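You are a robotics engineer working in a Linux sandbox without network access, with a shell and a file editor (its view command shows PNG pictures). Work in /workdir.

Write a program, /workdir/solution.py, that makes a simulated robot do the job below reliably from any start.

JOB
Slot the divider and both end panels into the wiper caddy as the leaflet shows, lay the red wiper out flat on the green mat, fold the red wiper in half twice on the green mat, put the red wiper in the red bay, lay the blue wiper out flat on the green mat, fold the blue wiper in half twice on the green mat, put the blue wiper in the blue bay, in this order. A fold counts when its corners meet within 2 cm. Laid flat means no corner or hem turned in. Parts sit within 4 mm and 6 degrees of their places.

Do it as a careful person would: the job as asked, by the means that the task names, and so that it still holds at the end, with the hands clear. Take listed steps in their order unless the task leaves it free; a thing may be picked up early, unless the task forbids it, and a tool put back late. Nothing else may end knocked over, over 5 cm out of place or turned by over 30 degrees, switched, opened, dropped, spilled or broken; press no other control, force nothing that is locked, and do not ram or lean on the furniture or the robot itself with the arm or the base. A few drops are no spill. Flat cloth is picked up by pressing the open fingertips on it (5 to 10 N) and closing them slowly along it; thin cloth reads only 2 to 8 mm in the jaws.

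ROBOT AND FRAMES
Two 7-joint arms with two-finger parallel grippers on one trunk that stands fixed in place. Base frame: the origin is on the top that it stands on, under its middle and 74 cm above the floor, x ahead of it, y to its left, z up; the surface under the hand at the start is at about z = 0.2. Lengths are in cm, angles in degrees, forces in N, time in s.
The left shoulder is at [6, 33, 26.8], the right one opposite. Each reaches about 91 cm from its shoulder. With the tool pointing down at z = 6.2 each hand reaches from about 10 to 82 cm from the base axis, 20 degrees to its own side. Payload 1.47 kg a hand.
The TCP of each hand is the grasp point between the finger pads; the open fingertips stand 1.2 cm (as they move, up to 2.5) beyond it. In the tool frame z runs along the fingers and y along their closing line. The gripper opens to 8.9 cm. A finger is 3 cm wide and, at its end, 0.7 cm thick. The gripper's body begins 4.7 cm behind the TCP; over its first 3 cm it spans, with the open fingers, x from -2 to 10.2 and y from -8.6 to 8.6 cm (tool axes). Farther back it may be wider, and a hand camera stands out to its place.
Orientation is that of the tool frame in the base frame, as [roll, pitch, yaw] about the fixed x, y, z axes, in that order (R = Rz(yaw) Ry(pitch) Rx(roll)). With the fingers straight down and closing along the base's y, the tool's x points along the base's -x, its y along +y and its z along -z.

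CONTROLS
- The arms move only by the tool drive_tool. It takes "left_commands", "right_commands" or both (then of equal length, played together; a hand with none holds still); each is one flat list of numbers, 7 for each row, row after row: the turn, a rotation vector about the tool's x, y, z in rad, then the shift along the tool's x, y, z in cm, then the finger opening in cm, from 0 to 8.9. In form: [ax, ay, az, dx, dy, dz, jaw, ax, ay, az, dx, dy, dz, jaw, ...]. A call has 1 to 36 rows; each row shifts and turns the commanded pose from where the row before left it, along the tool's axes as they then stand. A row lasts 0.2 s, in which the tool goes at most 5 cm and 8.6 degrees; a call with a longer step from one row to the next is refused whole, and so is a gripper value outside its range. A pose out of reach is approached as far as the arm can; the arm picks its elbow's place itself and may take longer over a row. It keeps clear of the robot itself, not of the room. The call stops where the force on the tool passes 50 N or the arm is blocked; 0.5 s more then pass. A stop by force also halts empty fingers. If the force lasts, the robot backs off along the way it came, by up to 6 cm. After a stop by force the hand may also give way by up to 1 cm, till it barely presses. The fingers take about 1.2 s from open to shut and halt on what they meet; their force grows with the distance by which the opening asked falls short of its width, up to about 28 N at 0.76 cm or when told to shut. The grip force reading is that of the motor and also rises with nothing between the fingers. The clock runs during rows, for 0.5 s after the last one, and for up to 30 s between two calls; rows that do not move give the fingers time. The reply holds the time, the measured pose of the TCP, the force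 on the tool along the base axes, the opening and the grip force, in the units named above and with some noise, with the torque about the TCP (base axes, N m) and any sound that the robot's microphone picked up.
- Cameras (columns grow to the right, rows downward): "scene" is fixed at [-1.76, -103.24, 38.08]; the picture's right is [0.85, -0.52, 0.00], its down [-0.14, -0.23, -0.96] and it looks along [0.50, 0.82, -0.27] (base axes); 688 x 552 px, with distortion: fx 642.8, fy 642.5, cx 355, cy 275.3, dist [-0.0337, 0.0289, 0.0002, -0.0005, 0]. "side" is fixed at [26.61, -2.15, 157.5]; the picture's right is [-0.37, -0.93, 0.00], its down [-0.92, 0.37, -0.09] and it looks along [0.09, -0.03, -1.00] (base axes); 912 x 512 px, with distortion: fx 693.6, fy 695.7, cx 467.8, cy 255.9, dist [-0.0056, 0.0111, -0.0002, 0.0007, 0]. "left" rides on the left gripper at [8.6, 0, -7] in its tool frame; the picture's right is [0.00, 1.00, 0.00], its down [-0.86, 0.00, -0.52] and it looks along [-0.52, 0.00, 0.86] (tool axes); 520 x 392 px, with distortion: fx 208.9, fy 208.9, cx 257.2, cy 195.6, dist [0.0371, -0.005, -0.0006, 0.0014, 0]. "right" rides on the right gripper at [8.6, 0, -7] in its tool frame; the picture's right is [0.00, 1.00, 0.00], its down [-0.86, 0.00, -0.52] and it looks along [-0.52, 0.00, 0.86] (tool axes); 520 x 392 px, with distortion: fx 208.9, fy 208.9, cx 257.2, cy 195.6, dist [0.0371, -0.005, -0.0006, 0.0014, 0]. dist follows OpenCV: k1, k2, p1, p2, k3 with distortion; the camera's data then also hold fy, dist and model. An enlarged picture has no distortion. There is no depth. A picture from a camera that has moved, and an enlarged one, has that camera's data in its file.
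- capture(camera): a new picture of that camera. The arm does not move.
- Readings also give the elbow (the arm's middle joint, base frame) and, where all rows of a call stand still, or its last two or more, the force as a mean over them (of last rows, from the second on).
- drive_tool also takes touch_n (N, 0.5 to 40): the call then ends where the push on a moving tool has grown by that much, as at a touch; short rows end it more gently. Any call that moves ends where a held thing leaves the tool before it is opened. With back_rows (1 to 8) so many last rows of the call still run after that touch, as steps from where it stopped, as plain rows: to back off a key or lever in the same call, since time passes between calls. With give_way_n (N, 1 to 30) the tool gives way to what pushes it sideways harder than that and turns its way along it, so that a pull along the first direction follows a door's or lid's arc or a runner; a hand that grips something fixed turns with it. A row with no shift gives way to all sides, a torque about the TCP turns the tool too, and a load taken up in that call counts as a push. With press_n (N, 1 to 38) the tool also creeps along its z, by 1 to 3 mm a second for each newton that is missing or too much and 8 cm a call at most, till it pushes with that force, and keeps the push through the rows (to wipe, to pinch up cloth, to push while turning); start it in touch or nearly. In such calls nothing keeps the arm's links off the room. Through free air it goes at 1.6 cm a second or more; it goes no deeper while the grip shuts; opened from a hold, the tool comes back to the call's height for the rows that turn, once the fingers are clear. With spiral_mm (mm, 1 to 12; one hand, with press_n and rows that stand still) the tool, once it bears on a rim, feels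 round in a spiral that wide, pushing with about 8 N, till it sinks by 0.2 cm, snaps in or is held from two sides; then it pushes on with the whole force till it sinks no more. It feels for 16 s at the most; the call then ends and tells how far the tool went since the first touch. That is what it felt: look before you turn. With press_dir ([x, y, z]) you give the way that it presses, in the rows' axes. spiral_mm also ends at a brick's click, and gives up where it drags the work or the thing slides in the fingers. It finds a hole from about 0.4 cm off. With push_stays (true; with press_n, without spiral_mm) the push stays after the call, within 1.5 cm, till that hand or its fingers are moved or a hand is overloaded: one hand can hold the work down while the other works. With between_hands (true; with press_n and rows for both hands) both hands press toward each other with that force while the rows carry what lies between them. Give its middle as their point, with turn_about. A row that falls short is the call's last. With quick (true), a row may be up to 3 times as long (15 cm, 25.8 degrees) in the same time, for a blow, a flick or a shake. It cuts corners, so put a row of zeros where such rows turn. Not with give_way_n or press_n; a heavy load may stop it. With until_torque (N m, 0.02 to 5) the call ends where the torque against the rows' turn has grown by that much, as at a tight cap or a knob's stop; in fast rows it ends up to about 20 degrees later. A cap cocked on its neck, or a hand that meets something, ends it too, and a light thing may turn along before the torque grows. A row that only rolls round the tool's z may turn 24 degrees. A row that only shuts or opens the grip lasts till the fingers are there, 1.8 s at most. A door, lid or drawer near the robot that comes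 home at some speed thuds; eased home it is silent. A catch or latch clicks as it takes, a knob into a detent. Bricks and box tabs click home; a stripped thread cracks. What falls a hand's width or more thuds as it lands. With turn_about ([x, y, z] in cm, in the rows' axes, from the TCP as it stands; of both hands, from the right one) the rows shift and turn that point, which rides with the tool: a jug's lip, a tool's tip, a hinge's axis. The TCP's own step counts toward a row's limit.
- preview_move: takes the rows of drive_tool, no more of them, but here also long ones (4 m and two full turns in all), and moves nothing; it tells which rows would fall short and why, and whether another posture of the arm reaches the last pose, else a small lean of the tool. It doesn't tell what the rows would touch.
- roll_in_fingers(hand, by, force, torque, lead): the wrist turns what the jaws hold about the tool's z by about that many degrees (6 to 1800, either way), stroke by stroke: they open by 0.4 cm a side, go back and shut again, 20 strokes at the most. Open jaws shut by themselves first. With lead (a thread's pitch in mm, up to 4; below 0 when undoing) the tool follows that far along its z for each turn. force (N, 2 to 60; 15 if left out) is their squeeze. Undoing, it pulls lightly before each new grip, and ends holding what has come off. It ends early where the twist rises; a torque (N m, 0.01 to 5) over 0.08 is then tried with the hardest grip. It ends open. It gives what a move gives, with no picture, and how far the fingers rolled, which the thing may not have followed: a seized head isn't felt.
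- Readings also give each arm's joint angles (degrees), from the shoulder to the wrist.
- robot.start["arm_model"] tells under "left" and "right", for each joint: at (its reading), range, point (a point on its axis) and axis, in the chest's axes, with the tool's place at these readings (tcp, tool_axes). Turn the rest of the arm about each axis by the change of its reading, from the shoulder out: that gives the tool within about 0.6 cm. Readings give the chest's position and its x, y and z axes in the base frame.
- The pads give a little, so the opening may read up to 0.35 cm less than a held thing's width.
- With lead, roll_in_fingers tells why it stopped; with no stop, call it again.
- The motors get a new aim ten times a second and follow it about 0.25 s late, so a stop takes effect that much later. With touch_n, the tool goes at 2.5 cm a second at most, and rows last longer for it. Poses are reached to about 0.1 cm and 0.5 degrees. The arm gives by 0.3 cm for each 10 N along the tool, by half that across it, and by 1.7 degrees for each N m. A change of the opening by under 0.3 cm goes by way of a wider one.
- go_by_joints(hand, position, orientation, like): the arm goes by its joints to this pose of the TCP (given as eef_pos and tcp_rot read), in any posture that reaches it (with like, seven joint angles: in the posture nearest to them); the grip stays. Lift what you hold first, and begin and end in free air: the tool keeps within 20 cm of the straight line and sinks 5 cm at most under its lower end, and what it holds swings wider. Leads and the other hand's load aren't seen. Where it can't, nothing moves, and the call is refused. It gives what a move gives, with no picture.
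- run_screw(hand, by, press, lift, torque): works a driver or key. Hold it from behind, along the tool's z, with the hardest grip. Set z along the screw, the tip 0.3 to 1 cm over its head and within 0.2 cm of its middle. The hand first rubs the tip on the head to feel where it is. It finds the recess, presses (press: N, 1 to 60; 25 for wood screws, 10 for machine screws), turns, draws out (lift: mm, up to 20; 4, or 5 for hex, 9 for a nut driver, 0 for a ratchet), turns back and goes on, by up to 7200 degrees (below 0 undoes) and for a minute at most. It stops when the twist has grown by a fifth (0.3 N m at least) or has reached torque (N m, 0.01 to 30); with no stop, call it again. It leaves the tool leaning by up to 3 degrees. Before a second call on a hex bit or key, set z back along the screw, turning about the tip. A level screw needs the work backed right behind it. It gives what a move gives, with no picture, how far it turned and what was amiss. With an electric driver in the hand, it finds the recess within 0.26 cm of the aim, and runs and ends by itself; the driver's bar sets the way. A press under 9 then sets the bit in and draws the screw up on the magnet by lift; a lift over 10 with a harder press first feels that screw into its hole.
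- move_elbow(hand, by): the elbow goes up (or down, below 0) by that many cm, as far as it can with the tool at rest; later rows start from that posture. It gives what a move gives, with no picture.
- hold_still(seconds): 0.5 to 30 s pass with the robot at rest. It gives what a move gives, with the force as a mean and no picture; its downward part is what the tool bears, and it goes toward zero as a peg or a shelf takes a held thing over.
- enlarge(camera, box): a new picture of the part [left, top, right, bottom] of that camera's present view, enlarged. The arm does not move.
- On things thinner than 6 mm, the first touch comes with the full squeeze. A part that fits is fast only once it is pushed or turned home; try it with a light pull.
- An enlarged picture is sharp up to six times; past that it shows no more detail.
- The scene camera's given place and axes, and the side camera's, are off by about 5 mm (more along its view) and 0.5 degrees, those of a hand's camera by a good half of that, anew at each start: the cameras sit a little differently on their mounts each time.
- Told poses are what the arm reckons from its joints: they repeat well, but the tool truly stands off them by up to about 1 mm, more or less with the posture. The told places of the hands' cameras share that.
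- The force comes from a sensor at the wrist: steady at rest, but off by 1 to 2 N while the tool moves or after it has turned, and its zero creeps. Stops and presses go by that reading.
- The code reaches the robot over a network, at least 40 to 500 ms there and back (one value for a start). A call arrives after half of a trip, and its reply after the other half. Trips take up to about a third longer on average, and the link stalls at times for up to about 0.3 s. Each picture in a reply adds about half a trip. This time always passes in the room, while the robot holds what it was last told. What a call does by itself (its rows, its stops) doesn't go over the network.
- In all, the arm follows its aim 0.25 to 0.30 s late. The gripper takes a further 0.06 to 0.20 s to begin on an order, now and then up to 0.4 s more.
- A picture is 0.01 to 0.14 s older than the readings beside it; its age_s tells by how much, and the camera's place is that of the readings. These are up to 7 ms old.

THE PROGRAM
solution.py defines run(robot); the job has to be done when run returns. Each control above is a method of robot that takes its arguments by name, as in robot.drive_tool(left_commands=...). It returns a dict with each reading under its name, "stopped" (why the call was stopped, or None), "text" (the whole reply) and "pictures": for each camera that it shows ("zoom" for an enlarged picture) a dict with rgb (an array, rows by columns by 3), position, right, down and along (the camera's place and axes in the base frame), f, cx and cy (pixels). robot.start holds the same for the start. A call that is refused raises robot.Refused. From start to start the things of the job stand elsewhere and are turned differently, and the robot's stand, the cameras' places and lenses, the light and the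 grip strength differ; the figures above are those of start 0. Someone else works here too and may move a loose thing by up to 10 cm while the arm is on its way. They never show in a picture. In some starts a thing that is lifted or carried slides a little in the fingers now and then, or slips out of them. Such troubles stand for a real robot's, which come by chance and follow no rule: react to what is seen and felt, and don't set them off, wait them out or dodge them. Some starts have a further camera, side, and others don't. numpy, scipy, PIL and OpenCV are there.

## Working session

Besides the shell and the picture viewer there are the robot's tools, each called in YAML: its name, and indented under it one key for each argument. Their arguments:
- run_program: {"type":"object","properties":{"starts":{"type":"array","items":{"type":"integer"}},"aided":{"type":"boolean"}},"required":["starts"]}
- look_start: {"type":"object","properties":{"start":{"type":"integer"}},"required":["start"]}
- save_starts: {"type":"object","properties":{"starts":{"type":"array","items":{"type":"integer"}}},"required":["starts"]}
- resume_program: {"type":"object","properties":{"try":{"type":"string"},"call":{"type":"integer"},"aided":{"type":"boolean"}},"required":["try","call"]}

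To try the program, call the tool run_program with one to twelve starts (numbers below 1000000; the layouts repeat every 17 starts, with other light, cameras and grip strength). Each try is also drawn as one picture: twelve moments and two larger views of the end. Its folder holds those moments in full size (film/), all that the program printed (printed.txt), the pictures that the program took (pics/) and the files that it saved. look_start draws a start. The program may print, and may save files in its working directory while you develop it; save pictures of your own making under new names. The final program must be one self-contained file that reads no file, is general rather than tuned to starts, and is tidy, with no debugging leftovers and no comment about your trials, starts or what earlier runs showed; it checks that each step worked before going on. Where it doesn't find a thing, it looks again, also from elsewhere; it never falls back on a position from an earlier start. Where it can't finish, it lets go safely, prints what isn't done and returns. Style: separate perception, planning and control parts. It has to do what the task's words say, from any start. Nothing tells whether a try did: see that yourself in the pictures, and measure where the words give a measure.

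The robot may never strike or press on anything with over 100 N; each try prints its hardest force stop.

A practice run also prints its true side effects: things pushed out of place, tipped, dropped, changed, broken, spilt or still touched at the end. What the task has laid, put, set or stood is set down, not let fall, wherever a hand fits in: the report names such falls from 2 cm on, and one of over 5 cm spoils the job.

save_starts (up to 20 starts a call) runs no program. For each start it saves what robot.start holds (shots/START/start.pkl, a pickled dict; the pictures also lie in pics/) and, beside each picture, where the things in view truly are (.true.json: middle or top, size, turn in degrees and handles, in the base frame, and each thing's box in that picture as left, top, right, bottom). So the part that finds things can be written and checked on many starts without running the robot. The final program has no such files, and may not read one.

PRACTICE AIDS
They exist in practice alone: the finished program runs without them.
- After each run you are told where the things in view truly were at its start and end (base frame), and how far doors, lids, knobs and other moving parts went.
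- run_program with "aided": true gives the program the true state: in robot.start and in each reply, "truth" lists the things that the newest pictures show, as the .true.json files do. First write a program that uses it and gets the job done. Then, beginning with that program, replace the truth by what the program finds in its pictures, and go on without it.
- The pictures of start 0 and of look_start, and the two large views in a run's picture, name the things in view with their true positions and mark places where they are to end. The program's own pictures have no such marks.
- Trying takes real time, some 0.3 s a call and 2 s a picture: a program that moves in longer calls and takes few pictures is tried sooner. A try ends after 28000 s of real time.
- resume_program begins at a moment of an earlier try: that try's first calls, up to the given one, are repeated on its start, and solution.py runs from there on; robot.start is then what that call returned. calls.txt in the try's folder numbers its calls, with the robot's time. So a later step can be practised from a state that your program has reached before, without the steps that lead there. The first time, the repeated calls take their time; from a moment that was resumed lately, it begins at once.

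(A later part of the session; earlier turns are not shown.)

```bash
cd /workdir; cat src/d_cloth.py; cat src/z_dev.py; cat exp/f3.py
```

```text
# ---------------------------------------------------------------- perception: wipers

STEP = 0.25


@dataclass
class Corner:
    """A tip of an outline. Its arms point away from it, forward and backward along the outline."""
    index: int
    point: np.ndarray
    forward: np.ndarray
    backward: np.ndarray
    roughness: float

    @property
    def angle(self):
        return float((heading(self.backward) - heading(self.forward)) % 360)

    @property
    def inward(self):
        return along(heading(self.forward) + self.angle / 2)

    @property
    def doubt(self):
        """Near 0 for a square, crisp tip such as a corner of the cloth itself."""
        return abs(self.angle - 88) / 25 + self.roughness / 0.25


class Outline:
    """A wiper's silhouette on the table, counter-clockwise in even steps."""

    def __init__(self, points, whole=True):
        if cv2.contourArea(np.float32(points), oriented=True) < 0:
            points = points[::-1]
        points = ndimage.gaussian_filter1d(points, 0.8, axis=0, mode="wrap")
        closed = np.concatenate([points, points[:1]])
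        way = np.concatenate([[0], np.cumsum(norm(np.diff(closed, axis=0)))])
        stations = np.arange(0, way[-1], STEP)
        self.points = np.stack([np.interp(stations, way, closed[:, k]) for k in (0, 1)], -1)
        self.whole, self.area = whole, area_of(points)
        self.middle = (points.min(0) + points.max(0)) / 2

    def stretch(self, start, end):
        return self.points[np.arange(start, end + 1) % len(self.points)]

    def between(self, a, b):
        return self.stretch(a.index, a.index + (b.index - a.index) % len(self.points))

    def corner(self, index, arm=3.0):
        n, tip = int(arm / STEP), self.points[index]
        arms = self.stretch(index + 2, index + n), self.stretch(index - n, index - 2)
        lines = [fit_line(points) for points in arms]
        lines = [(p, d * np.sign((p - tip) @ d)) for p, d in lines]
        roughness = max(np.abs((points - p) @ across(d)).max() for points, (p, d) in zip(arms, lines))
        point = crossing(*lines) if abs(lines[0][1] @ across(lines[1][1])) > 0.2 else tip
        blunt = norm(point - tip)
        return Corner(index, point if blunt < 0.5 else tip, lines[0][1], lines[1][1],
                      roughness + max(0.0, min(blunt, 1.5) - 0.25))

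    def corners(self, widest=140):
        """The convex tips."""
        turn = sum(wrap(heading(np.roll(self.points, -n, 0) - self.points)
                        - heading(self.points - np.roll(self.points, n, 0))) for n in (3, 7)) / 2
        peaks = (turn == ndimage.maximum_filter1d(turn, 13, mode="wrap")) & (turn > 30)
        return [c for c in map(self.corner, np.flatnonzero(peaks)) if c.angle < widest]

    def farthest(self, direction, near=None, within=6.0):
        """The corner that stands out most in a direction, if need be among the points near a place."""
        reach = self.points @ direction
        if near is not None:
            reach = np.where(norm(self.points - near) < within, reach, -np.inf)
            if not np.isfinite(reach.max()):
                raise Trouble("the wiper is not where it was laid")
        return self.corner(int(reach.argmax()))

    def box(self, angle):
        """The four corners of a roughly oblong outline, counter-clockwise from the near right one."""
        return [self.farthest(along(angle + turn)) for turn in (225, 315, 45, 135)]

    def turn(self):
        return float(wrap(cv2.minAreaRect(np.float32(self.points))[2], 90))


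def find_wiper(view, colour, allowed, z=0.45):
    """The largest patch of the colour whose middle is at an allowed place, or None."""
    mask = cv2.morphologyEx(np.uint8(view.tint(colour) > TINT_LEAST[colour]), cv2.MORPH_CLOSE, np.ones((3, 3)))
    found = [view.ground(blob, z) for blob in blobs(cv2.morphologyEx(mask, cv2.MORPH_OPEN, np.ones((2, 2))), 150)]
    found = [points for points in found if area_of(points) > 25 and allowed(np.median(points, 0))]
    if not found:
        return None
    points = max(found, key=area_of)
    return Outline(points, bool(view.shows(lift(points, z), margin=3).all()))


@dataclass
class Sheet:
    """An outline read as a wiper lying open."""
    corners: list
    frame: Frame
    shortfall: np.ndarray
    cover: float
    dent: float

    @property
    def size(self):
        """Its mean length along x and along y."""
        points = self.frame.into([c.point for c in self.corners])
        return np.abs(points).mean(0) * 2

    @property
    def open(self):
        """It lies spread, though a hem may be rolled or rucked."""
        return self.cover > 0.84 and self.dent < 2.0 and norm(self.shortfall).max() < 2.8

    @property
    def flat(self):
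        return (self.cover > 0.955 and self.dent < 0.9 and norm(self.shortfall).max() < 0.9
                and all(abs(c.angle - 90) < 22 and c.roughness < 0.45 for c in self.corners))


def read_sheet(outline):
    corners = outline.box(outline.turn())
    points = np.array([c.point for c in corners])
    square = np.array([[-1, -1], [1, -1], [1, 1], [-1, 1]]) * WIPER / 2
    offsets = points - points.mean(0)
    frame = Frame(points.mean(0), float(np.mean(wrap(heading(offsets) - heading(square)))))
    dent = max(np.abs((outline.between(a, b) - a.point) @ across(unit(b.point - a.point))).max()
               for a, b in zip(corners, corners[1:] + corners[:1]))
    return Sheet(corners, frame, frame.out(square) - points, outline.area / WIPER ** 2, float(dent))


def likely_corners(outline, trail, skip):
    """The tips, those first that are most likely corners of the cloth; what trailed in a lay is one."""
    def doubt(tip):
        offset = tip.point - outline.middle
        return tip.doubt - norm(offset) / 6 - (0 if trail is None else offset @ trail)

    tips = sorted(outline.corners(), key=doubt) or [outline.farthest(np.array([1.0, 0.0]))]
    skip %= len(tips)
    return tips[skip:] + tips[:skip]


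def tip_pairs(outline, trail):
    """Pairs of tips to hang the wiper from next, as (doubt, first, second, whether a hem joins them), best first.

    The tip that trailed in the last lay is a corner of the cloth. Its best partner lies far along the same hem.
    """
    tips, found = outline.corners(), []
    if len(tips) < 2 or (trail is None and outline.area < 0.42 * WIPER ** 2):
        return []
    trail = np.zeros(2) if trail is None else trail
    tail = max(tips, key=lambda tip: tip.point @ trail)
    for a, b in itertools.permutations(tips, 2):
        length, edge = norm(b.point - a.point), outline.between(a, b)
        if 13 < length < WIPER + 2 and len(edge) * STEP < 1.5 * length:
            bulge = ((edge - a.point) @ -across(unit(b.point - a.point))).max()
            behind = sorted((tail.point - tip.point) @ trail for tip in (a, b))
            found.append((bulge / 1.5 + abs(WIPER - 0.5 - length) / 7 + (min(a.doubt, 3) + min(b.doubt, 3)) / 2.5
                          + max(0.0, behind[0] - 1.5) / 2 + behind[1] / 20, a, b, True))
    head = max(tips, key=lambda tip: norm(tip.point - tail.point))
    if trail.any() and norm(head.point - tail.point) > 25:
        found.append((4.5, tail, head, False))
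    return sorted((pair for pair in found if pair[0] < (5.5 if trail.any() else 2.5)), key=lambda pair: pair[0])


# ---- development harness
import builtins, pickle, time, traceback
np.set_printoptions(precision=2, suppress=True, linewidth=200)
_log = open('log.txt', 'w'); DATA = []; STATE = {}; CALLS = []
def log(*a): builtins.print('%6.1f' % STATE['job'].rig.reply['t'] if 'job' in STATE else '', *a, file=_log, flush=True)
def r1(v): return np.round(np.asarray(v, float), 1).tolist()
def r2(v): return np.round(np.asarray(v, float), 2).tolist()
def true(name):
    T = STATE.get('truth') or []
    return [t for t in (T['things'] if isinstance(T, dict) else T) if t['name'] == name]
def tc(colour):
    t = true(colour + ' wiper')
    return np.array(t[0]['own_corners']) if t else None
def tcs(colour):
    t = true(colour + ' wiper')
    if not t: return 'unseen'
    C = np.array(t[0]['own_corners']); D = norm(C[:, None] - C)
    return f"TRUE {r1(C)} open {t[0]['lies_open']} top {t[0]['top_z']} sides {r1([D[i, (i + 1) % 4] for i in range(4)])} max {D.max():.1f}"
class Spy:
    def __init__(s, robot): s.r = robot; s.start = robot.start; s.Refused = robot.Refused; s.n = 0
    def __getattr__(s, k):
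        def f(**kw):
            r = getattr(s.r, k)(**kw)
            if k in ('capture', 'enlarge'):
                STATE['truth'] = r.get('truth'); p = next(iter(r['pictures'].values())); s.n += 1
                rig = STATE['job'].rig
                DATA.append(dict(n=s.n, hand=kw['camera'], tag=STATE.get('tag'), t=rig.reply['t'], at={h: rig.at[h].copy() for h in HANDS}, err=rig.errors.get(kw['camera']), truth=r.get('truth'),
                                 pic={**p, 'rgb': cv2.imencode('.jpg', p['rgb'][..., ::-1], [1, 95, cv2.IMWRITE_JPEG_SAMPLING_FACTOR, cv2.IMWRITE_JPEG_SAMPLING_FACTOR_444])[1]}))
            elif k == 'preview_move':
                if 'fall short' in r['text']: log('      preview:', r['text'][:120].replace('\n', ' '))
            else:
                if k == 'drive_tool': CALLS.append((STATE.get('tag'), {a: b for a, b in kw.items() if 'commands' not in a}, {a: b for a, b in r.items() if a not in ('pictures', 'truth', 'text')}))
                x = [l for l in r['text'].split('\n') if not l.startswith(('t:', 'left_', 'right_', 'chest', 'left joints', 'right joints', 'truth', 'head pan', 'stops so far')) and 'changed by as much' not in l]
                if x: log('      !', ' | '.join(x)[:220])
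            return r
        return f
def traced(cls, name, after=None):
    f = getattr(cls, name)
    def g(self, *a, **k):
        old = STATE.get('tag'); STATE['tag'] = name if cls is Job else old
        if cls is Job and not after: log('>', name, *[x for x in a if isinstance(x, (str, int, float))])
        try: r = f(self, *a, **k)
        except Trouble as e: log('  TROUBLE in', name, e); raise
        finally: STATE['tag'] = old
        if after: log(' ', name, after(self, a, r))
        return r
    setattr(cls, name, g)
def _see(self, a, o):
    s = read_sheet(o); C = tc(a[0]); d = lambda c: r1(norm(C[:, :2] - c.point).min()) if C is not None else '?'
    DATA[-1]['outline'] = o.points; DATA[-1]['colour'] = a[0]; DATA[-1]['trail'] = self.table.trail
    return (f"#{DATA[-1]['n']} {DATA[-1]['hand'][0]} cover {s.cover:.3f} dent {s.dent:.1f} size {r1(s.size)} short {r1(norm(s.shortfall).max())} open {s.open} flat {s.flat} mat {self.table.on_mat(o)} whole {o.whole}\n         {tcs(a[0])}")
def _ins(self, a, p):
    T = true('caddy ' + p.kind)
    if not T: return f'{p.score:.2f}'
    k = min(T, key=lambda t: norm(np.array(t['centre'][:2]) - p.frame.origin))
    return f"#{DATA[-1]['n']} {a[0]} {p.score:.2f} err {r2(Frame(np.array(k['centre'][:2]), k['yaw']).into(p.frame.origin))} {wrap(p.frame.angle - k['yaw'], 180):.1f} yaw {a[2]:.0f}"
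traced(Job, 'survey', lambda s, a, r: f"{r2(s.table.caddy.origin)} {s.table.caddy.angle:.2f} {({h: r2(e) for h, e in s.rig.errors.items()})}")
traced(Job, 'look_over_mat', lambda s, a, r: f"{r1(s.table.mat.frame.origin)} {s.table.mat.frame.angle:.1f} room {s.table.spot()[1]:.1f} spot {r1(s.table.spot()[0].origin)} {[(p.kind, r2(p.score), r1(p.frame.origin)) for p in s.loose]}")
traced(Job, 'see_wiper', _see); traced(Job, 'inspect', _ins)
traced(Job, 'plan_transfer', lambda s, a, r: r and f"{r[0]} {r[1]} pick {r1(r[2][:4])} place {r1(r[3][-1][:4])}")
_mp = measure_panel
def measure_panel(view, panel):
    r = STATE['mp'] = _mp(view, panel); return r
def _seated(s, a, r):
    g = seated(s.table, *a); m = STATE['mp']; T = true('caddy ' + a[0]); C = true('wiper caddy')
    k = min(T, key=lambda t: norm(np.array(t['centre'][:2]) - g.frame.origin)) if T else None
    return f"#{DATA[-1]['n']} {r} score {m.score:.2f} off {r2(m.frame.origin - g.frame.origin)} {m.frame.angle - g.frame.angle:.1f} caddy {r2(s.table.caddy.origin)} {s.table.caddy.angle:.1f} TRUE {C and (C[0]['centre'], C[0]['yaw'])} {k and (k['centre'], k['yaw'], k['tilt'])}"
traced(Job, 'is_seated', _seated)
traced(Rig, 'slot_panel', lambda s, a, r: f"{r} {r2(s.at[a[0]][2] - a[1][-1][2] - 1)}")
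traced(Job, 'landed_end', lambda s, a, r: f"#{DATA[-1]['n']} {r1(r.origin)} {r.angle:.1f} {tcs(a[0])}")
def _dist(c):
    C = tc(STATE['colour']); return r1(norm(C[:, :2] - c.point).min()) if C is not None else '?'
traced(Job, 'plan_spread', lambda s, a, r: f"{r1(a[0].point)} {r1(a[1].point)} off {_dist(a[0])} {_dist(a[1])} ang {a[0].angle:.0f} {a[1].angle:.0f} " + (f"hem {a[2]} turn {r[0].frame.angle:.0f} lean {r[1][0][2]} land {r[1][0][0]:.1f} end {r[1][-1][0]:.1f} w {[p.width for p in r[0].pinches.values()]} yaws {r1(list(r[0].yaws.values()))}" if r else 'NONE'))
for _n in ('insert', 'clear_round', 'draw_out', 'spread', 'slide_sheet', 'flatten', 'fold_once', 'fold_again', 'stow', 'let_go'): traced(Job, _n)
def _pinched(s, a, r):
    out = ' '.join(f"{h[0]} {'MISS' if h in r else 'ok'} {s.opening(h):.2f} w {STATE['w'][h]:.1f} lop {STATE['lop'].get(h)};" for h in a[0])
    return f"level {LEVEL} press {PRESS} rows {SHUT_ROWS} :: {out}"
traced(Rig, 'empty_handed', _pinched)
_lop, _td = Rig.lopsided, Rig.touch_down
def lopsided(s, h, free):
    r = _lop(s, h, free); STATE['lop'].setdefault(h, []).append((round(float(r @ along(s.at[h][3] + 90)), 2), round(float((s.wrench(h) - free)[0, 2]), 1), round(float(s.at[h][2]), 2))); return r
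def touch_down(s, grips, *a, **k):
    STATE['lop'] = {}; STATE['w'] = {h: p[6] for h, p in grips.items()}; return _td(s, grips, *a, **k)
Rig.lopsided, Rig.touch_down = lopsided, touch_down
traced(Rig, 'tauten', lambda s, a, r: f"{r:.1f} gap {norm(s.at['left'][:2] - s.at['right'][:2]):.1f}")
_wk = Job.workable
def _workable(s, grips, paths):
    r = _wk(s, grips, paths)
    if not r and STATE.get('verbose', 1): log('      unworkable', [(h[0], k, 'L' * int(not s.table.roomy(p, caddy=False)) + 'R' * int(not s.table.roomy(p)) + 'T' * int(twist(h, p) >= 174), r1(p[:4])) for h in HANDS for k, p in enumerate([grips[h], *paths[h]]) if not s.table.roomy(p) or twist(h, p) >= 174][:2])
    return r
Job.workable = _workable
def peek(label, at=None, half=14):
    job = STATE['job']; rig = job.rig; v = View(rig.robot.start['pictures']['scene']); old = STATE.get('tag'); STATE['tag'] = label
    at = np.mean([rig.at[h][:3] for h in HANDS], 0) - [0, 0, 3] if at is None else np.array(at, float)
    u, w = v.project(at); r = half * v.focal[0] / norm(at - v.eye); u = np.clip(u, r, 687 - r); w = np.clip(w, .8 * r, 551 - .8 * r)
    rig.robot.enlarge(camera='scene', box=[int(u - r), int(w - .8 * r), int(u + r), int(w + .8 * r)]); STATE['tag'] = old
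    log('   peek', label, f"#{DATA[-1]['n']}", tcs(STATE['colour']))
def handpeek(label, h):
    old = STATE.get('tag'); STATE['tag'] = label; STATE['job'].rig.view(h, [150, 140, 370, 306]); STATE['tag'] = old
    log('   peek', label, f"#{DATA[-1]['n']}", tcs(STATE['colour']))
STARTS = {1257.18: 0, 1232.08: 1, 1211.96: 2, 1226.53: 3, 1345.01: 4, 1314.85: 5, 1108.65: 6, 1046.91: 7, 1377.31: 8, 929.67: 9, 1156.95: 10, 1314.57: 11, 1606.28: 12, 1325.99: 13, 1399.92: 14, 1312.35: 15, 1419.73: 16, 1679.01: 17, 1322.64: 18, 1720.66: 19, 1134.21: 20, 1384.76: 21, 1345.09: 22, 1609.22: 23, 1734.38: 24, 1341.41: 25, 1318.41: 26, 1402.23: 27, 1306.52: 28, 1126.08: 29, 1153.59: 30, 1371.22: 31, 1175.08: 32, 1373.84: 33}
def start_number(job):
    P = job.rig.robot.start['pictures']; return STARTS.get(round(P['scene']['f'] + P['scene']['position'][0] * 7 + P['left']['f'] * 3, 2), 0)
T0 = time.time()
def run(robot):
    job = STATE['job'] = Job(Spy(robot)); t0 = time.time()
    try: experiment(job)
    except Exception: log(traceback.format_exc())
    log('end; real', round(time.time() - t0))
    pickle.dump(DATA, open('data.pkl', 'wb')); pickle.dump(CALLS, open('calls.pkl', 'wb'))
import random
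def staged(rig, hold, near, steps):
    """steps: (near (outer, inner, roll), far (outer, inner, roll), rows, force)"""
    def poses(n, f, down):
        out = {}
        for h in HANDS:
            a, b, roll = n if h == near else f
            out[h] = hold.pose(h, hold.frame, (a + b) / 2, TIP_ON_CLOTH, -roll, b - a)
            if down: out[h][2] = rig.at[h][2]
        return out
    rig.touch_down(poses(*steps[0][:2], False), steps[0][3])
    for n, f, rows, force in steps[1:]:
        if n[0] == n[1]: handpeek('before_shut', near)
        rig.move(poses(n, f, True), rows=rows, press_n=force)
    if rig.empty_handed(HANDS): raise Trouble('missed')
    handpeek('shut', near)
_take = Job.take_end
def take_end(self, hold):
    rig = self.rig
    if STATE['fold'] == 1: return _take(self, hold)
    near = min(HANDS, key=lambda h: hold.pinches[h].place[0]); d = END_PINCH[1]; F = (.8, 4.8, 0); S = (4.8, 4.8, 0); v = STATE['v']
    steps = {'V1': [((-.7, 4.8, -4), F, 0, 5), ((.9, 6.4, -4), F, 5, 5), ((.9, 6.4, 1.5), F, 4, 7), ((3.0, 5.6, 1.5), (2.8, 4.8, 0), 9, 7), ((4.8, 4.8, 2), S, 10, 7)],
             'V2': [((.6, 4.8, 0), F, 0, 7), ((2.8, 4.8, 0), (2.8, 4.8, 0), 9, 7), ((4.8, 4.8, 0), S, 9, 7)],
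             'V3': [((-.6, 4.8, 5), F, 0, 7), ((2.4, 4.8, 6), (2.8, 4.8, 0), 12, 7), ((4.8, 4.8, 6), S, 10, 7)],
             'V4': [((.8, 4.8, 2.5), F, 0, 7), ((2.8, 4.8, 3), (2.8, 4.8, 0), 9, 7), ((4.8, 4.8, 3), S, 9, 7)]}[v]
    staged(rig, hold, near, [((n[0] - d, n[1] - d, n[2]), (f[0] - d, f[1] - d, f[2]), r, F) for n, f, r, F in steps])
Job.take_end = take_end
_hang = Job.hang
def hang(self, hold, *a):
    _hang(self, hold, *a)
    if STATE.get('fold') == 2: peek('hang', np.mean([self.rig.at[h][:3] for h in HANDS], 0) - [0, 0, 13], 20)
Job.hang = hang
_mv = Rig.move
def _move(s, paths, *a, **k):
    r = _mv(s, paths, *a, **k)
    if STATE.get('tag') == 'stow' and k.get('speed') in (2.0, 1.2):
        h = next(iter(paths)); handpeek('stow_h', h)
        if k.get('speed') == 2.0 and 'turn' not in k: peek('stow_s', s.at[h][:3] - [0, 0, 8], 11)
    if STATE.get('tag') == 'insert' and k.get('touch_n') == 7.0: log('   descent', r2(s.at[next(iter(paths))][2] - next(iter(paths.values()))[2] - 1), r1(s.wrench(next(iter(paths)))))
    return r
Rig.move = _move
_pinch = Rig.pinch
def pinch(s, *a):
    global LEVEL, PRESS, SHUT_ROWS
    LEVEL, PRESS, SHUT_ROWS = RND.random() < .6, RND.choice([7.0, 9.5]), RND.choice([1, 9])
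    return _pinch(s, *a)
Rig.pinch = pinch
def experiment(job):
    global RND, BACK_STEP, STRIP, STRIP_LEAN, SKEW, BAY_WAY, STRIP_INSET, DESCENT
    n = [0, 1, 2, 3, 4, 5, 6, 7, 9, 12, 14, 16].index(start_number(job)); RND = random.Random(n)
    DESCENT = {'give_way_n': 2.0} if n % 2 else {}
    log('DESCENT', DESCENT)
    job.survey(); job.assemble(); job.look_over_mat()
    for k, colour in enumerate(('red', 'blue')):
        if time.time() - T0 > 1500: return
        STATE['colour'] = colour; STATE['fold'] = 0
        BACK_STEP = [0.0, 1.5, 2.5][(n + k) % 3]
        v = STATE['v'] = ['V1', 'V2', 'V3', 'V4'][(n + 2 * k) % 4]
        STRIP, STRIP_LEAN, SKEW, STRIP_INSET = (1.2, 19.0, 0.0, 1.7) if v == 'V2' else (0.0, 14.0, -1.3 * (v == 'V4'), 2.3)
        if (n // 4 + k) % 2: BAY_WAY = ((-7.0, 23.0), (-7.0, 16.0), (-5.0, 13.0), (2.0, 8.0), (4.6, 6.0), (4.0, 4.9))
        else: BAY_WAY = ((-13.0, 23.0), (-12.0, 16.0), (-4.0, 12.0), (2.0, 9.0), (4.6, 6.5), (4.0, 4.9))
        log('VARIANT', colour, BACK_STEP, v, BAY_WAY[0])
        try: sheet = job.flatten(colour, 12)
        except Trouble:
            sheet = read_sheet(job.see_wiper(colour))
            if not sheet.open: return
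        STATE['fold'] = 1; job.fold_once(colour, sheet); o = job.see_wiper(colour); peek('fold1', lift(o.middle, 0))
        STATE['fold'] = 2; end = job.fold_again(colour, o); o = job.see_wiper(colour); peek('fold2', lift(o.middle, 0), 10)
        job.stow(colour, o, along(end.angle))
        STATE['tag'] = 'bay'; job.rig.look(job.table, job.table.caddy.out([BAY_AT[colour], 0]), 28); log('FINAL', colour, tcs(colour))
```

```bash
cd /workdir; cat src/b_view.py src/c_things.py
```

```text
# ---------------------------------------------------------------- perception: pictures

class View:
    """One picture with its camera, corrected by the camera's mounting error."""

    def __init__(self, picture, hand=None, error=None):
        self.picture, self.hand = picture, hand
        self.rgb = np.asarray(picture["rgb"], np.float32)
        self.focal = np.array([picture["f"], picture.get("fy", picture["f"])], float)
        self.centre = np.array([picture["cx"], picture["cy"]], float)
        self.lens = np.array(picture.get("dist", [0.0] * 5), float)
        self.correct(np.zeros(6) if error is None else error)

    def correct(self, error):
        told = np.array([self.picture[k] for k in ("right", "down", "along")], float)
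        told = Rotation.from_matrix(told).as_matrix()
        self.axes = Rotation.from_rotvec(error[3:], degrees=True).as_matrix() @ told
        self.eye = np.array(self.picture["position"], float) + error[:3] @ told

    def project(self, points):
        c = (points - self.eye) @ self.axes.T
        depth = np.maximum(c[..., 2], 1e-3)
        x, y = np.clip(c[..., 0] / depth, -1.8, 1.8), np.clip(c[..., 1] / depth, -1.8, 1.8)
        k1, k2, p1, p2, k3 = self.lens
        r = x * x + y * y
        gain = 1 + r * (k1 + r * (k2 + r * k3))
        bent = np.stack([x * gain + 2 * p1 * x * y + p2 * (r + 2 * x * x),
                         y * gain + p1 * (r + 2 * y * y) + 2 * p2 * x * y], -1)
        return bent * self.focal + self.centre

    def rays(self, pixels):
        """Pixels as directions in the camera's own axes, at depth 1."""
        matrix = np.array([[self.focal[0], 0, self.centre[0]], [0, self.focal[1], self.centre[1]], [0, 0, 1]])
        flat = cv2.undistortPoints(np.asarray(pixels, float).reshape(-1, 1, 2), matrix, self.lens)
        return lift(flat.reshape(-1, 2), 1.0)

    def hit(self, rays, z):
        d = rays @ self.axes
        return self.eye[:2] + d[:, :2] * ((z - self.eye[2]) / np.minimum(d[:, 2], -0.05))[:, None]

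    def ground(self, pixels, z):
        return self.hit(self.rays(pixels), z)

    def sample(self, image, pixels):
        flat = np.float32(pixels).reshape(-1, 2)
        padded = np.concatenate([flat, np.zeros((-len(flat) % 512, 2), np.float32)]).reshape(-1, 512, 2)
        values = cv2.remap(image, padded, None, cv2.INTER_LINEAR, borderMode=cv2.BORDER_REPLICATE)
        values = values.reshape(-1, *image.shape[2:])[:len(flat)]
        return values.reshape(*pixels.shape[:-1], *image.shape[2:])

    def shows(self, points, margin=2):
        """Which points are in the picture and not behind the open fingers."""
        uv = self.project(points)
        rows, columns = self.rgb.shape[:2]
        c = (points - self.eye) @ self.axes.T
        x, y = np.abs(c[..., 0]) / np.maximum(c[..., 2], 1e-3), c[..., 1] / np.maximum(c[..., 2], 1e-3)
        free = (y < 0.12) | ((y < 0.7) & (x < 0.36)) | ((y < 0.5) & (x > 0.6 + y))
        return ((uv.min(-1) >= margin) & (uv[..., 0] < columns - margin) & (uv[..., 1] < rows - margin)
                & (free | (self.hand is None)))

    def box_round(self, outline, margin=14):
        """The part of the picture that holds an outline, shaped like the whole."""
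        pixels, size = self.project(lift(outline.points, 0.5)), np.array(self.rgb.shape[1::-1], float)
        half = size * min(0.5, ((np.ptp(pixels, axis=0) / 2 + margin) / size).max())
        middle = np.clip((pixels.min(0) + pixels.max(0)) / 2, half, size - half)
        return [int(v) for v in (*(middle - half), *(middle + half))]

    def tint(self, colour):
        """How much each pixel leans to a colour, whatever its brightness."""
        smooth = cv2.GaussianBlur(self.rgb, (0, 0), 0.8)
        r, g, b = np.moveaxis(smooth, -1, 0)
        lead = {"red": r - np.maximum(g, b), "blue": b - np.maximum(r, g) / 2 - r / 2,
                "green": g - np.maximum(r, b) / 2 - r / 2}[colour]
        return lead / (r + g + b + 30)


def is_usable(picture):
    grey = np.asarray(picture["rgb"]).min(-1)
    return 10 < np.median(grey) < 215


def blobs(mask, least):
    found, _ = cv2.findContours(np.uint8(mask), cv2.RETR_EXTERNAL, cv2.CHAIN_APPROX_NONE)
    return [c[:, 0].astype(float) for c in found if cv2.contourArea(c) >= least]


def area_of(outline):
    return abs(cv2.contourArea(np.float32(outline)))


def step_offsets(profiles, offsets):
    """Where each profile falls most steeply, and by how much."""
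    fall = ndimage.gaussian_filter1d(-np.gradient(profiles, axis=1), 1.0, axis=1)
    k = np.clip(fall.argmax(1), 1, len(offsets) - 2)
    rows = np.arange(len(k))
    a, b, c = fall[rows, k - 1], fall[rows, k], fall[rows, k + 1]
    shift = np.clip(0.5 * (a - c) / np.minimum(a - 2 * b + c, -1e-9), -1, 1)
    return offsets[k] + shift * (offsets[1] - offsets[0]), b


# ---------------------------------------------------------------- perception: caddy, mat, leaflet

TINT_LEAST = {"red": 0.11, "blue": 0.075, "green": 0.035}


def label_sightings(view, colour):
    """Middle, area and turn of each patch of a colour that has the shape of a bay label."""
    found = []
    for blob in blobs(view.tint(colour) > TINT_LEAST[colour], 150):
        hull = cv2.convexHull(np.float32(view.ground(blob, CADDY_FLOOR)))[:, 0]
        middle, size, turn = cv2.minAreaRect(hull)
        if 7 < min(size) and max(size) < 15.5 and area_of(hull) > 0.8 * size[0] * size[1]:
            found.append((np.array(middle), size[0] * size[1], turn))
    return found


def find_caddy(view):
    """The caddy's frame (x from the red to the blue bay) from its two labels, or None."""
    pairs = [(abs(norm(blue - red) - SLOT_PITCH) - (a + b) / 100, red, blue)
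             for (red, a, _), (blue, b, _) in itertools.product(*(label_sightings(view, c) for c in BAY_AT))
             if abs(norm(blue - red) - SLOT_PITCH) < 2.5]
    if not pairs:
        return None
    _, red, blue = min(pairs, key=lambda pair: pair[0])
    return Frame((red + blue) / 2, float(heading(blue - red)))


def follow_caddy(view, caddy, colour):
    """The caddy's frame from one label, given where it stood before."""
    expected = caddy.out([BAY_AT[colour], 0.0])
    middle, _, turn = min(label_sightings(view, colour), key=lambda seen: norm(seen[0] - expected),
                          default=(None, 0, 0))
    if middle is None or norm(middle - expected) > 14:
        raise Trouble(f"the label of the {colour} bay is not in sight")
    if norm(middle - expected) > 1.0:
        angle = caddy.angle + wrap(turn - caddy.angle, 90)
        caddy = Frame(middle - BAY_AT[colour] * along(angle), angle)
    return caddy


def label_edges(view, caddy, reach, colours):
    """Rays to the labels' edges: (rays, axis of the caddy, where the edge lies on that axis)."""
    offsets = np.linspace(-reach, reach, 31)
    edges = []
    for colour in colours:
        tint, middle = view.tint(colour) * (view.rgb.sum(-1) + 30), np.array([BAY_AT[colour], 0.0])
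        for axis, sign in itertools.product((0, 1), (-1, 1)):
            outward, lengthwise = np.eye(2)[axis] * sign, np.eye(2)[1 - axis]
            stations = np.linspace(-0.8, 0.8, 12)[:, None] * LABEL_HALF * lengthwise
            stations = stations + middle + outward * LABEL_HALF
            points = lift(caddy.out(stations[:, None] + offsets[:, None] * outward), CADDY_FLOOR)
            shift, strength = step_offsets(view.sample(tint, view.project(points)), offsets)
            found = lift(caddy.out(stations + shift[:, None] * outward), CADDY_FLOOR)
            sight = view.eye + (found - view.eye) * (view.eye[2] - CADDY_RIM) / (view.eye[2] - CADDY_FLOOR)
            clear = np.abs(caddy.into(sight[:, :2])[:, 1]) < CADDY_HALF[1] - 0.8
            good = view.shows(points).all(1) & clear & (strength > 0.4 * strength.max()) & (strength > 1)
            if good.sum() >= 4:
                edges.append((view.rays(view.project(found[good])), axis, stations[0, axis]))
    return edges


def fit_caddy(views, caddy, colours=tuple(BAY_AT), hands=()):
    """Fit the caddy's frame, and the mounting errors of these hands' cameras, to the labels' edges."""
    x = np.concatenate([caddy.origin, [caddy.angle, 0.0], np.zeros(6 * len(hands))])

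    def apply(x):
        for view in views:
            if view.hand in hands:
                k = 4 + 6 * hands.index(view.hand)
                view.correct(x[k:k + 6])
        return Frame(x[:2], x[2])

    def misfit(x, edges):
        frame, parts = apply(x), [x[4:] / 0.3, x[3:4] / 0.05, (x[:3] - before) / 3.0]
        for view, found in zip(views, edges):
            scatter = 0.002 * norm(view.eye - lift(caddy.origin, 0))
            for rays, axis, at in found:
                local = frame.into(view.hit(rays, CADDY_FLOOR))[:, axis]
                outward = np.sign(at if axis else abs(at) - SLOT_PITCH / 2) * (1 if axis else np.sign(at))
                parts.append((local - at - outward * x[3]) / scatter)
        return np.concatenate(parts)

    for reach in (1.5, 0.7, 0.5):
        frame, before = apply(x), x[:3]
        edges = [label_edges(view, frame, reach, colours) for view in views]
        if sum(len(found) for found in edges) < (5 if hands else 3):
            raise Trouble("the caddy's labels are not in sight")
        x = optimize.least_squares(misfit, x, args=(edges,), loss="soft_l1").x
    return apply(x), {hand: x[4 + 6 * k:10 + 6 * k] for k, hand in enumerate(hands)}


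@dataclass
class Mat:
    """The free part of the mat, in a frame at its near left corner: x away from the robot, y to the left."""
    frame: Frame
    foot: tuple

    def depth(self, y):
        """How far the mat is free before the leaflet's foot."""
        point, direction = self.foot
        return point[0] + (y - point[1]) * direction[0] / direction[1]


def find_mat(views, caddy):
    """The mat's near and left edges and the foot of the leaflet, left of the caddy."""
    xs, ys = np.arange(-32, 26, 0.2), np.arange(CADDY_HALF[1] + 1, 70, 0.2)
    grid = caddy.out(np.stack(np.meshgrid(xs, ys, indexing="ij"), -1))
    points = lift(grid, MAT_TOP)
    green, seen = np.full(grid.shape[:2], -1.0), np.zeros(grid.shape[:2], bool)
    for view in views:
        shown = view.shows(points)
        green = np.where(shown & ~seen, view.sample(view.tint("green"), view.project(points)), green)
        seen |= shown
    level = np.percentile(green[40:190, 20:190], 70)
    if level < TINT_LEAST["green"]:
        raise Trouble("the green mat is not in sight")
    parts, count = ndimage.label(ndimage.binary_opening(green > 0.55 * level, iterations=3))
    mat = np.isin(parts, 1 + np.flatnonzero(np.bincount(parts[40:230, 20:190].ravel(), minlength=count + 1)[1:] > 400))
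    inside = ndimage.binary_erosion(seen, iterations=3)

    def border(cells):
        cells = [cell for cell in cells if mat[cell] and inside[cell]]
        if len(cells) < 25:
            raise Trouble("an edge of the green mat is not in sight")
        found = np.array([grid[cell] for cell in cells])
        lines = [(a, unit(b - a)) for a, b in itertools.combinations(found[::max(1, len(found) // 25)], 2)]
        near = max((np.abs((found - p) @ across(d)) < 0.3 for p, d in lines), key=np.sum)
        return fit_line(found[near])

    columns = np.flatnonzero(mat.sum(0) > 60)[15:-15]
    rows = np.flatnonzero(mat.sum(1) > 100)[8:-8]
    near = border([(mat[:, j].argmax(), j) for j in columns])
    far = border([(len(xs) - 1 - mat[::-1, j].argmax(), j) for j in columns])
    left = border([(i, len(ys) - 1 - mat[i, ::-1].argmax()) for i in rows])
    if abs(near[1] @ left[1]) > 0.04 or abs(near[1] @ across(far[1])) > 0.25:
        raise Trouble("the edges of the green mat do not fit together")
    frame = Frame(crossing(near, left), caddy.angle + wrap(heading(near[1]) - 90 - caddy.angle, 180))
    return Mat(frame, (frame.into(far[0]), far[1] @ frame.axes.T))


# ---------------------------------------------------------------- perception: panels

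@dataclass
class Panel:
    kind: str
    frame: Frame
    floor: float = MAT_TOP
    score: float = 0.0

    @property
    def top(self):
        return self.floor + PANEL_HEIGHT[self.kind]

    def ridge(self):
        """Points along its upper edge."""
        return lift(self.frame.out([[u, 0.0] for u in np.linspace(-PANEL_HALF, PANEL_HALF, 25)]), self.top)

    def distance(self, other):
        return norm(self.ridge()[:, None, :2] - other.ridge()[:, :2]).min()


def panel_edges(kind):
    """Points on a panel's edges, with the edges' directions and numbers, in the panel's own frame."""
    (a, b), height, sole = FOOT_HALF, PANEL_HEIGHT[kind], 0.25
    lines = [((-a, b, sole), (a, b, sole), 20), ((-a, -b, sole), (a, -b, sole), 20),
             ((-8.3, 0, height), (8.3, 0, height), 20),
             ((a, -b, sole), (a, b, sole), 6), ((-a, -b, sole), (-a, b, sole), 6),
             ((PANEL_HALF, 0, 0.8), (PANEL_HALF, 0, height - 0.6), 6),
             ((-PANEL_HALF, 0, 0.8), (-PANEL_HALF, 0, height - 0.6), 6)]
    points, directions, numbers = [], [], []
    for k, (start, end, count) in enumerate(lines):
        start, end = np.array(start, float), np.array(end, float)
        points += [start + (end - start) * (i + 0.5) / count for i in range(count)]
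        directions += [unit(end - start)] * count
        numbers += [k] * count
    return np.array(points), np.array(directions), np.array(numbers)


class EdgeMap:
    """How strongly a picture changes across each direction."""

    def __init__(self, view, blur):
        self.view = view
        image = np.log(cv2.GaussianBlur(view.rgb, (0, 0), 0.7) + 25)
        image = np.dstack([image.mean(-1), 2.0 * (image[..., 1] - (image[..., 0] + image[..., 2]) / 2)])
        gx, gy = (cv2.Sobel(image, cv2.CV_32F, *order, scale=0.125) for order in ((1, 0), (0, 1)))
        xx, xy, yy = (gx * gx).sum(-1), (gx * gy).sum(-1), (gy * gy).sum(-1)
        weight = 1 / (xx + yy + 0.04 ** 2)
        self.field = cv2.GaussianBlur(np.dstack([(yy - xx) * weight, -2 * xy * weight]), (0, 0), blur)

    def support(self, points, directions):
        """From -1 to 1: whether the picture has an edge at these points that runs in these directions."""
        pixels = self.view.project(points)
        d = unit(self.view.project(points + 0.3 * directions) - pixels)
        f = self.view.sample(self.field, pixels)
        return f[..., 0] * (d[..., 0] ** 2 - d[..., 1] ** 2) + f[..., 1] * 2 * d[..., 0] * d[..., 1]


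def panel_scores(maps, kind, places, floor):
    """How well a panel at each [x, y, angle] explains the pictures' edges."""
    local, local_directions, numbers = panel_edges(kind)
    u = along(places[:, 2])[:, None]

    def turned(v):
        return lift(v[:, :1] * u + v[:, 1:2] * across(u), v[:, 2])

    points, directions = turned(local) + lift(places[:, None, :2], floor), turned(local_directions)
    member = np.float32(numbers[:, None] == np.arange(7))
    total, count = 0.0, 0.0
    for edges in maps:
        view = edges.view
        side = ((view.eye[:2] - places[:, :2]) * across(u[:, 0])).sum(-1)[:, None]
        hidden = ((side * local[:, 1] < 0)
                  & (np.abs(side) * PANEL_HEIGHT[kind] > np.abs(local[:, 1]) * (view.eye[2] - PANEL_HEIGHT[kind])))
        weight = view.shows(points) & ~hidden
        total = total + (edges.support(points, directions) * weight) @ member
        count = count + np.float32(weight) @ member
    edge = total / (count + 0.15 * member.sum(0))
    foot = (total[:, 0] + total[:, 1]) / (count[:, 0] + count[:, 1] + 6)
    long_edges = np.minimum(foot, edge[:, 2]) + (foot + edge[:, 2]) / 2
    return (long_edges + 0.8 * edge[:, 3:5].mean(1) + 0.4 * edge[:, 5:].mean(1)) / 3.2


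def refine_panel(maps, kind, place, floor, reach):
    """The best fitting place near a guess, by a search that narrows."""
    steps = np.array(list(itertools.product((-1, -0.5, 0, 0.5, 1), repeat=3)))
    for scale in reach:
        u = along(place[2])
        shift = steps[:, :1] * 1.5 * u + steps[:, 1:2] * 0.7 * across(u)
        places = place + scale * np.concatenate([shift, steps[:, 2:] * 5], 1)
        scores = panel_scores(maps, kind, places, floor)
        place = places[scores.argmax()]
    return Panel(kind, Frame(place[:2], place[2]), floor, float(scores.max()))


def measure_panel(view, panel):
    """A panel's exact place from a close picture, given roughly where it is."""
    for blur, reach in ((2.0, (0.7,)), (0.8, (0.35, 0.15, 0.06))):
        place = np.append(panel.frame.origin, panel.frame.angle)
        panel = refine_panel([EdgeMap(view, blur)], panel.kind, place, panel.floor, reach)
    return panel


def panel_guesses(view, kind, floor):
    """Places of a panel of which a straight stretch in the picture would be the top or a foot's edge."""
    grey = np.uint8(np.clip(100 * np.log(view.rgb[..., [0, 2]].mean(-1) / 25 + 1), 0, 255))
    segments = cv2.createLineSegmentDetector().detect(grey)[0]
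    guesses = [np.zeros((0, 3))]
    if segments is not None:
        for z, offsets in ((floor + PANEL_HEIGHT[kind], (0.0,)), (floor + 0.25, (-FOOT_HALF[1], FOOT_HALF[1]))):
            for a, b in view.ground(segments.reshape(-1, 2), z).reshape(-1, 2, 2):
                length, u = norm(b - a), unit(b - a)
                if 5 < length < 20:
                    slack = max(0.5, PANEL_HALF - length / 2)
                    for shift, offset in itertools.product(np.linspace(-slack, slack, 1 + 2 * int(slack + 0.5)), offsets):
                        guesses.append([[*((a + b) / 2 + shift * u + offset * across(u)), heading(u)]])
    return np.concatenate(guesses)


def find_panels(views, allowed):
    """The standing panels in the pictures, best first; `allowed` tells where one may stand."""
    coarse, fine = [EdgeMap(view, 1.3) for view in views], [EdgeMap(view, 0.7) for view in views]
    found = []
    for kind in PANEL_HEIGHT:
        places = np.concatenate([panel_guesses(view, kind, MAT_TOP) for view in views])
        places = places[allowed(places[:, :2])]
        scores = panel_scores(coarse, kind, places, MAT_TOP) if len(places) else np.zeros(0)
        for _ in range(min(8, len(places))):
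            best = places[scores.argmax()]
            offset = Frame(best[:2], best[2]).into(places[:, :2])
            scores[(np.abs(offset) < [4, 0.7]).all(1) & (np.abs(wrap(places[:, 2] - best[2], 180)) < 8)] = -9
            panel = refine_panel(coarse, kind, best, MAT_TOP, (1.0,))
            found.append(refine_panel(fine, kind, np.append(panel.frame.origin, panel.frame.angle), MAT_TOP, (0.5, 0.2)))
    kept = []
    for panel in sorted(found, key=lambda p: -p.score):
        spine = panel.frame.out([[u, 0] for u in range(-7, 8)])
        if panel.score > 0.3 and not any((np.abs(k.frame.into(spine)) < [8.0, 2.3]).all(1).any() for k in kept):
            kept.append(panel)
    return kept
```

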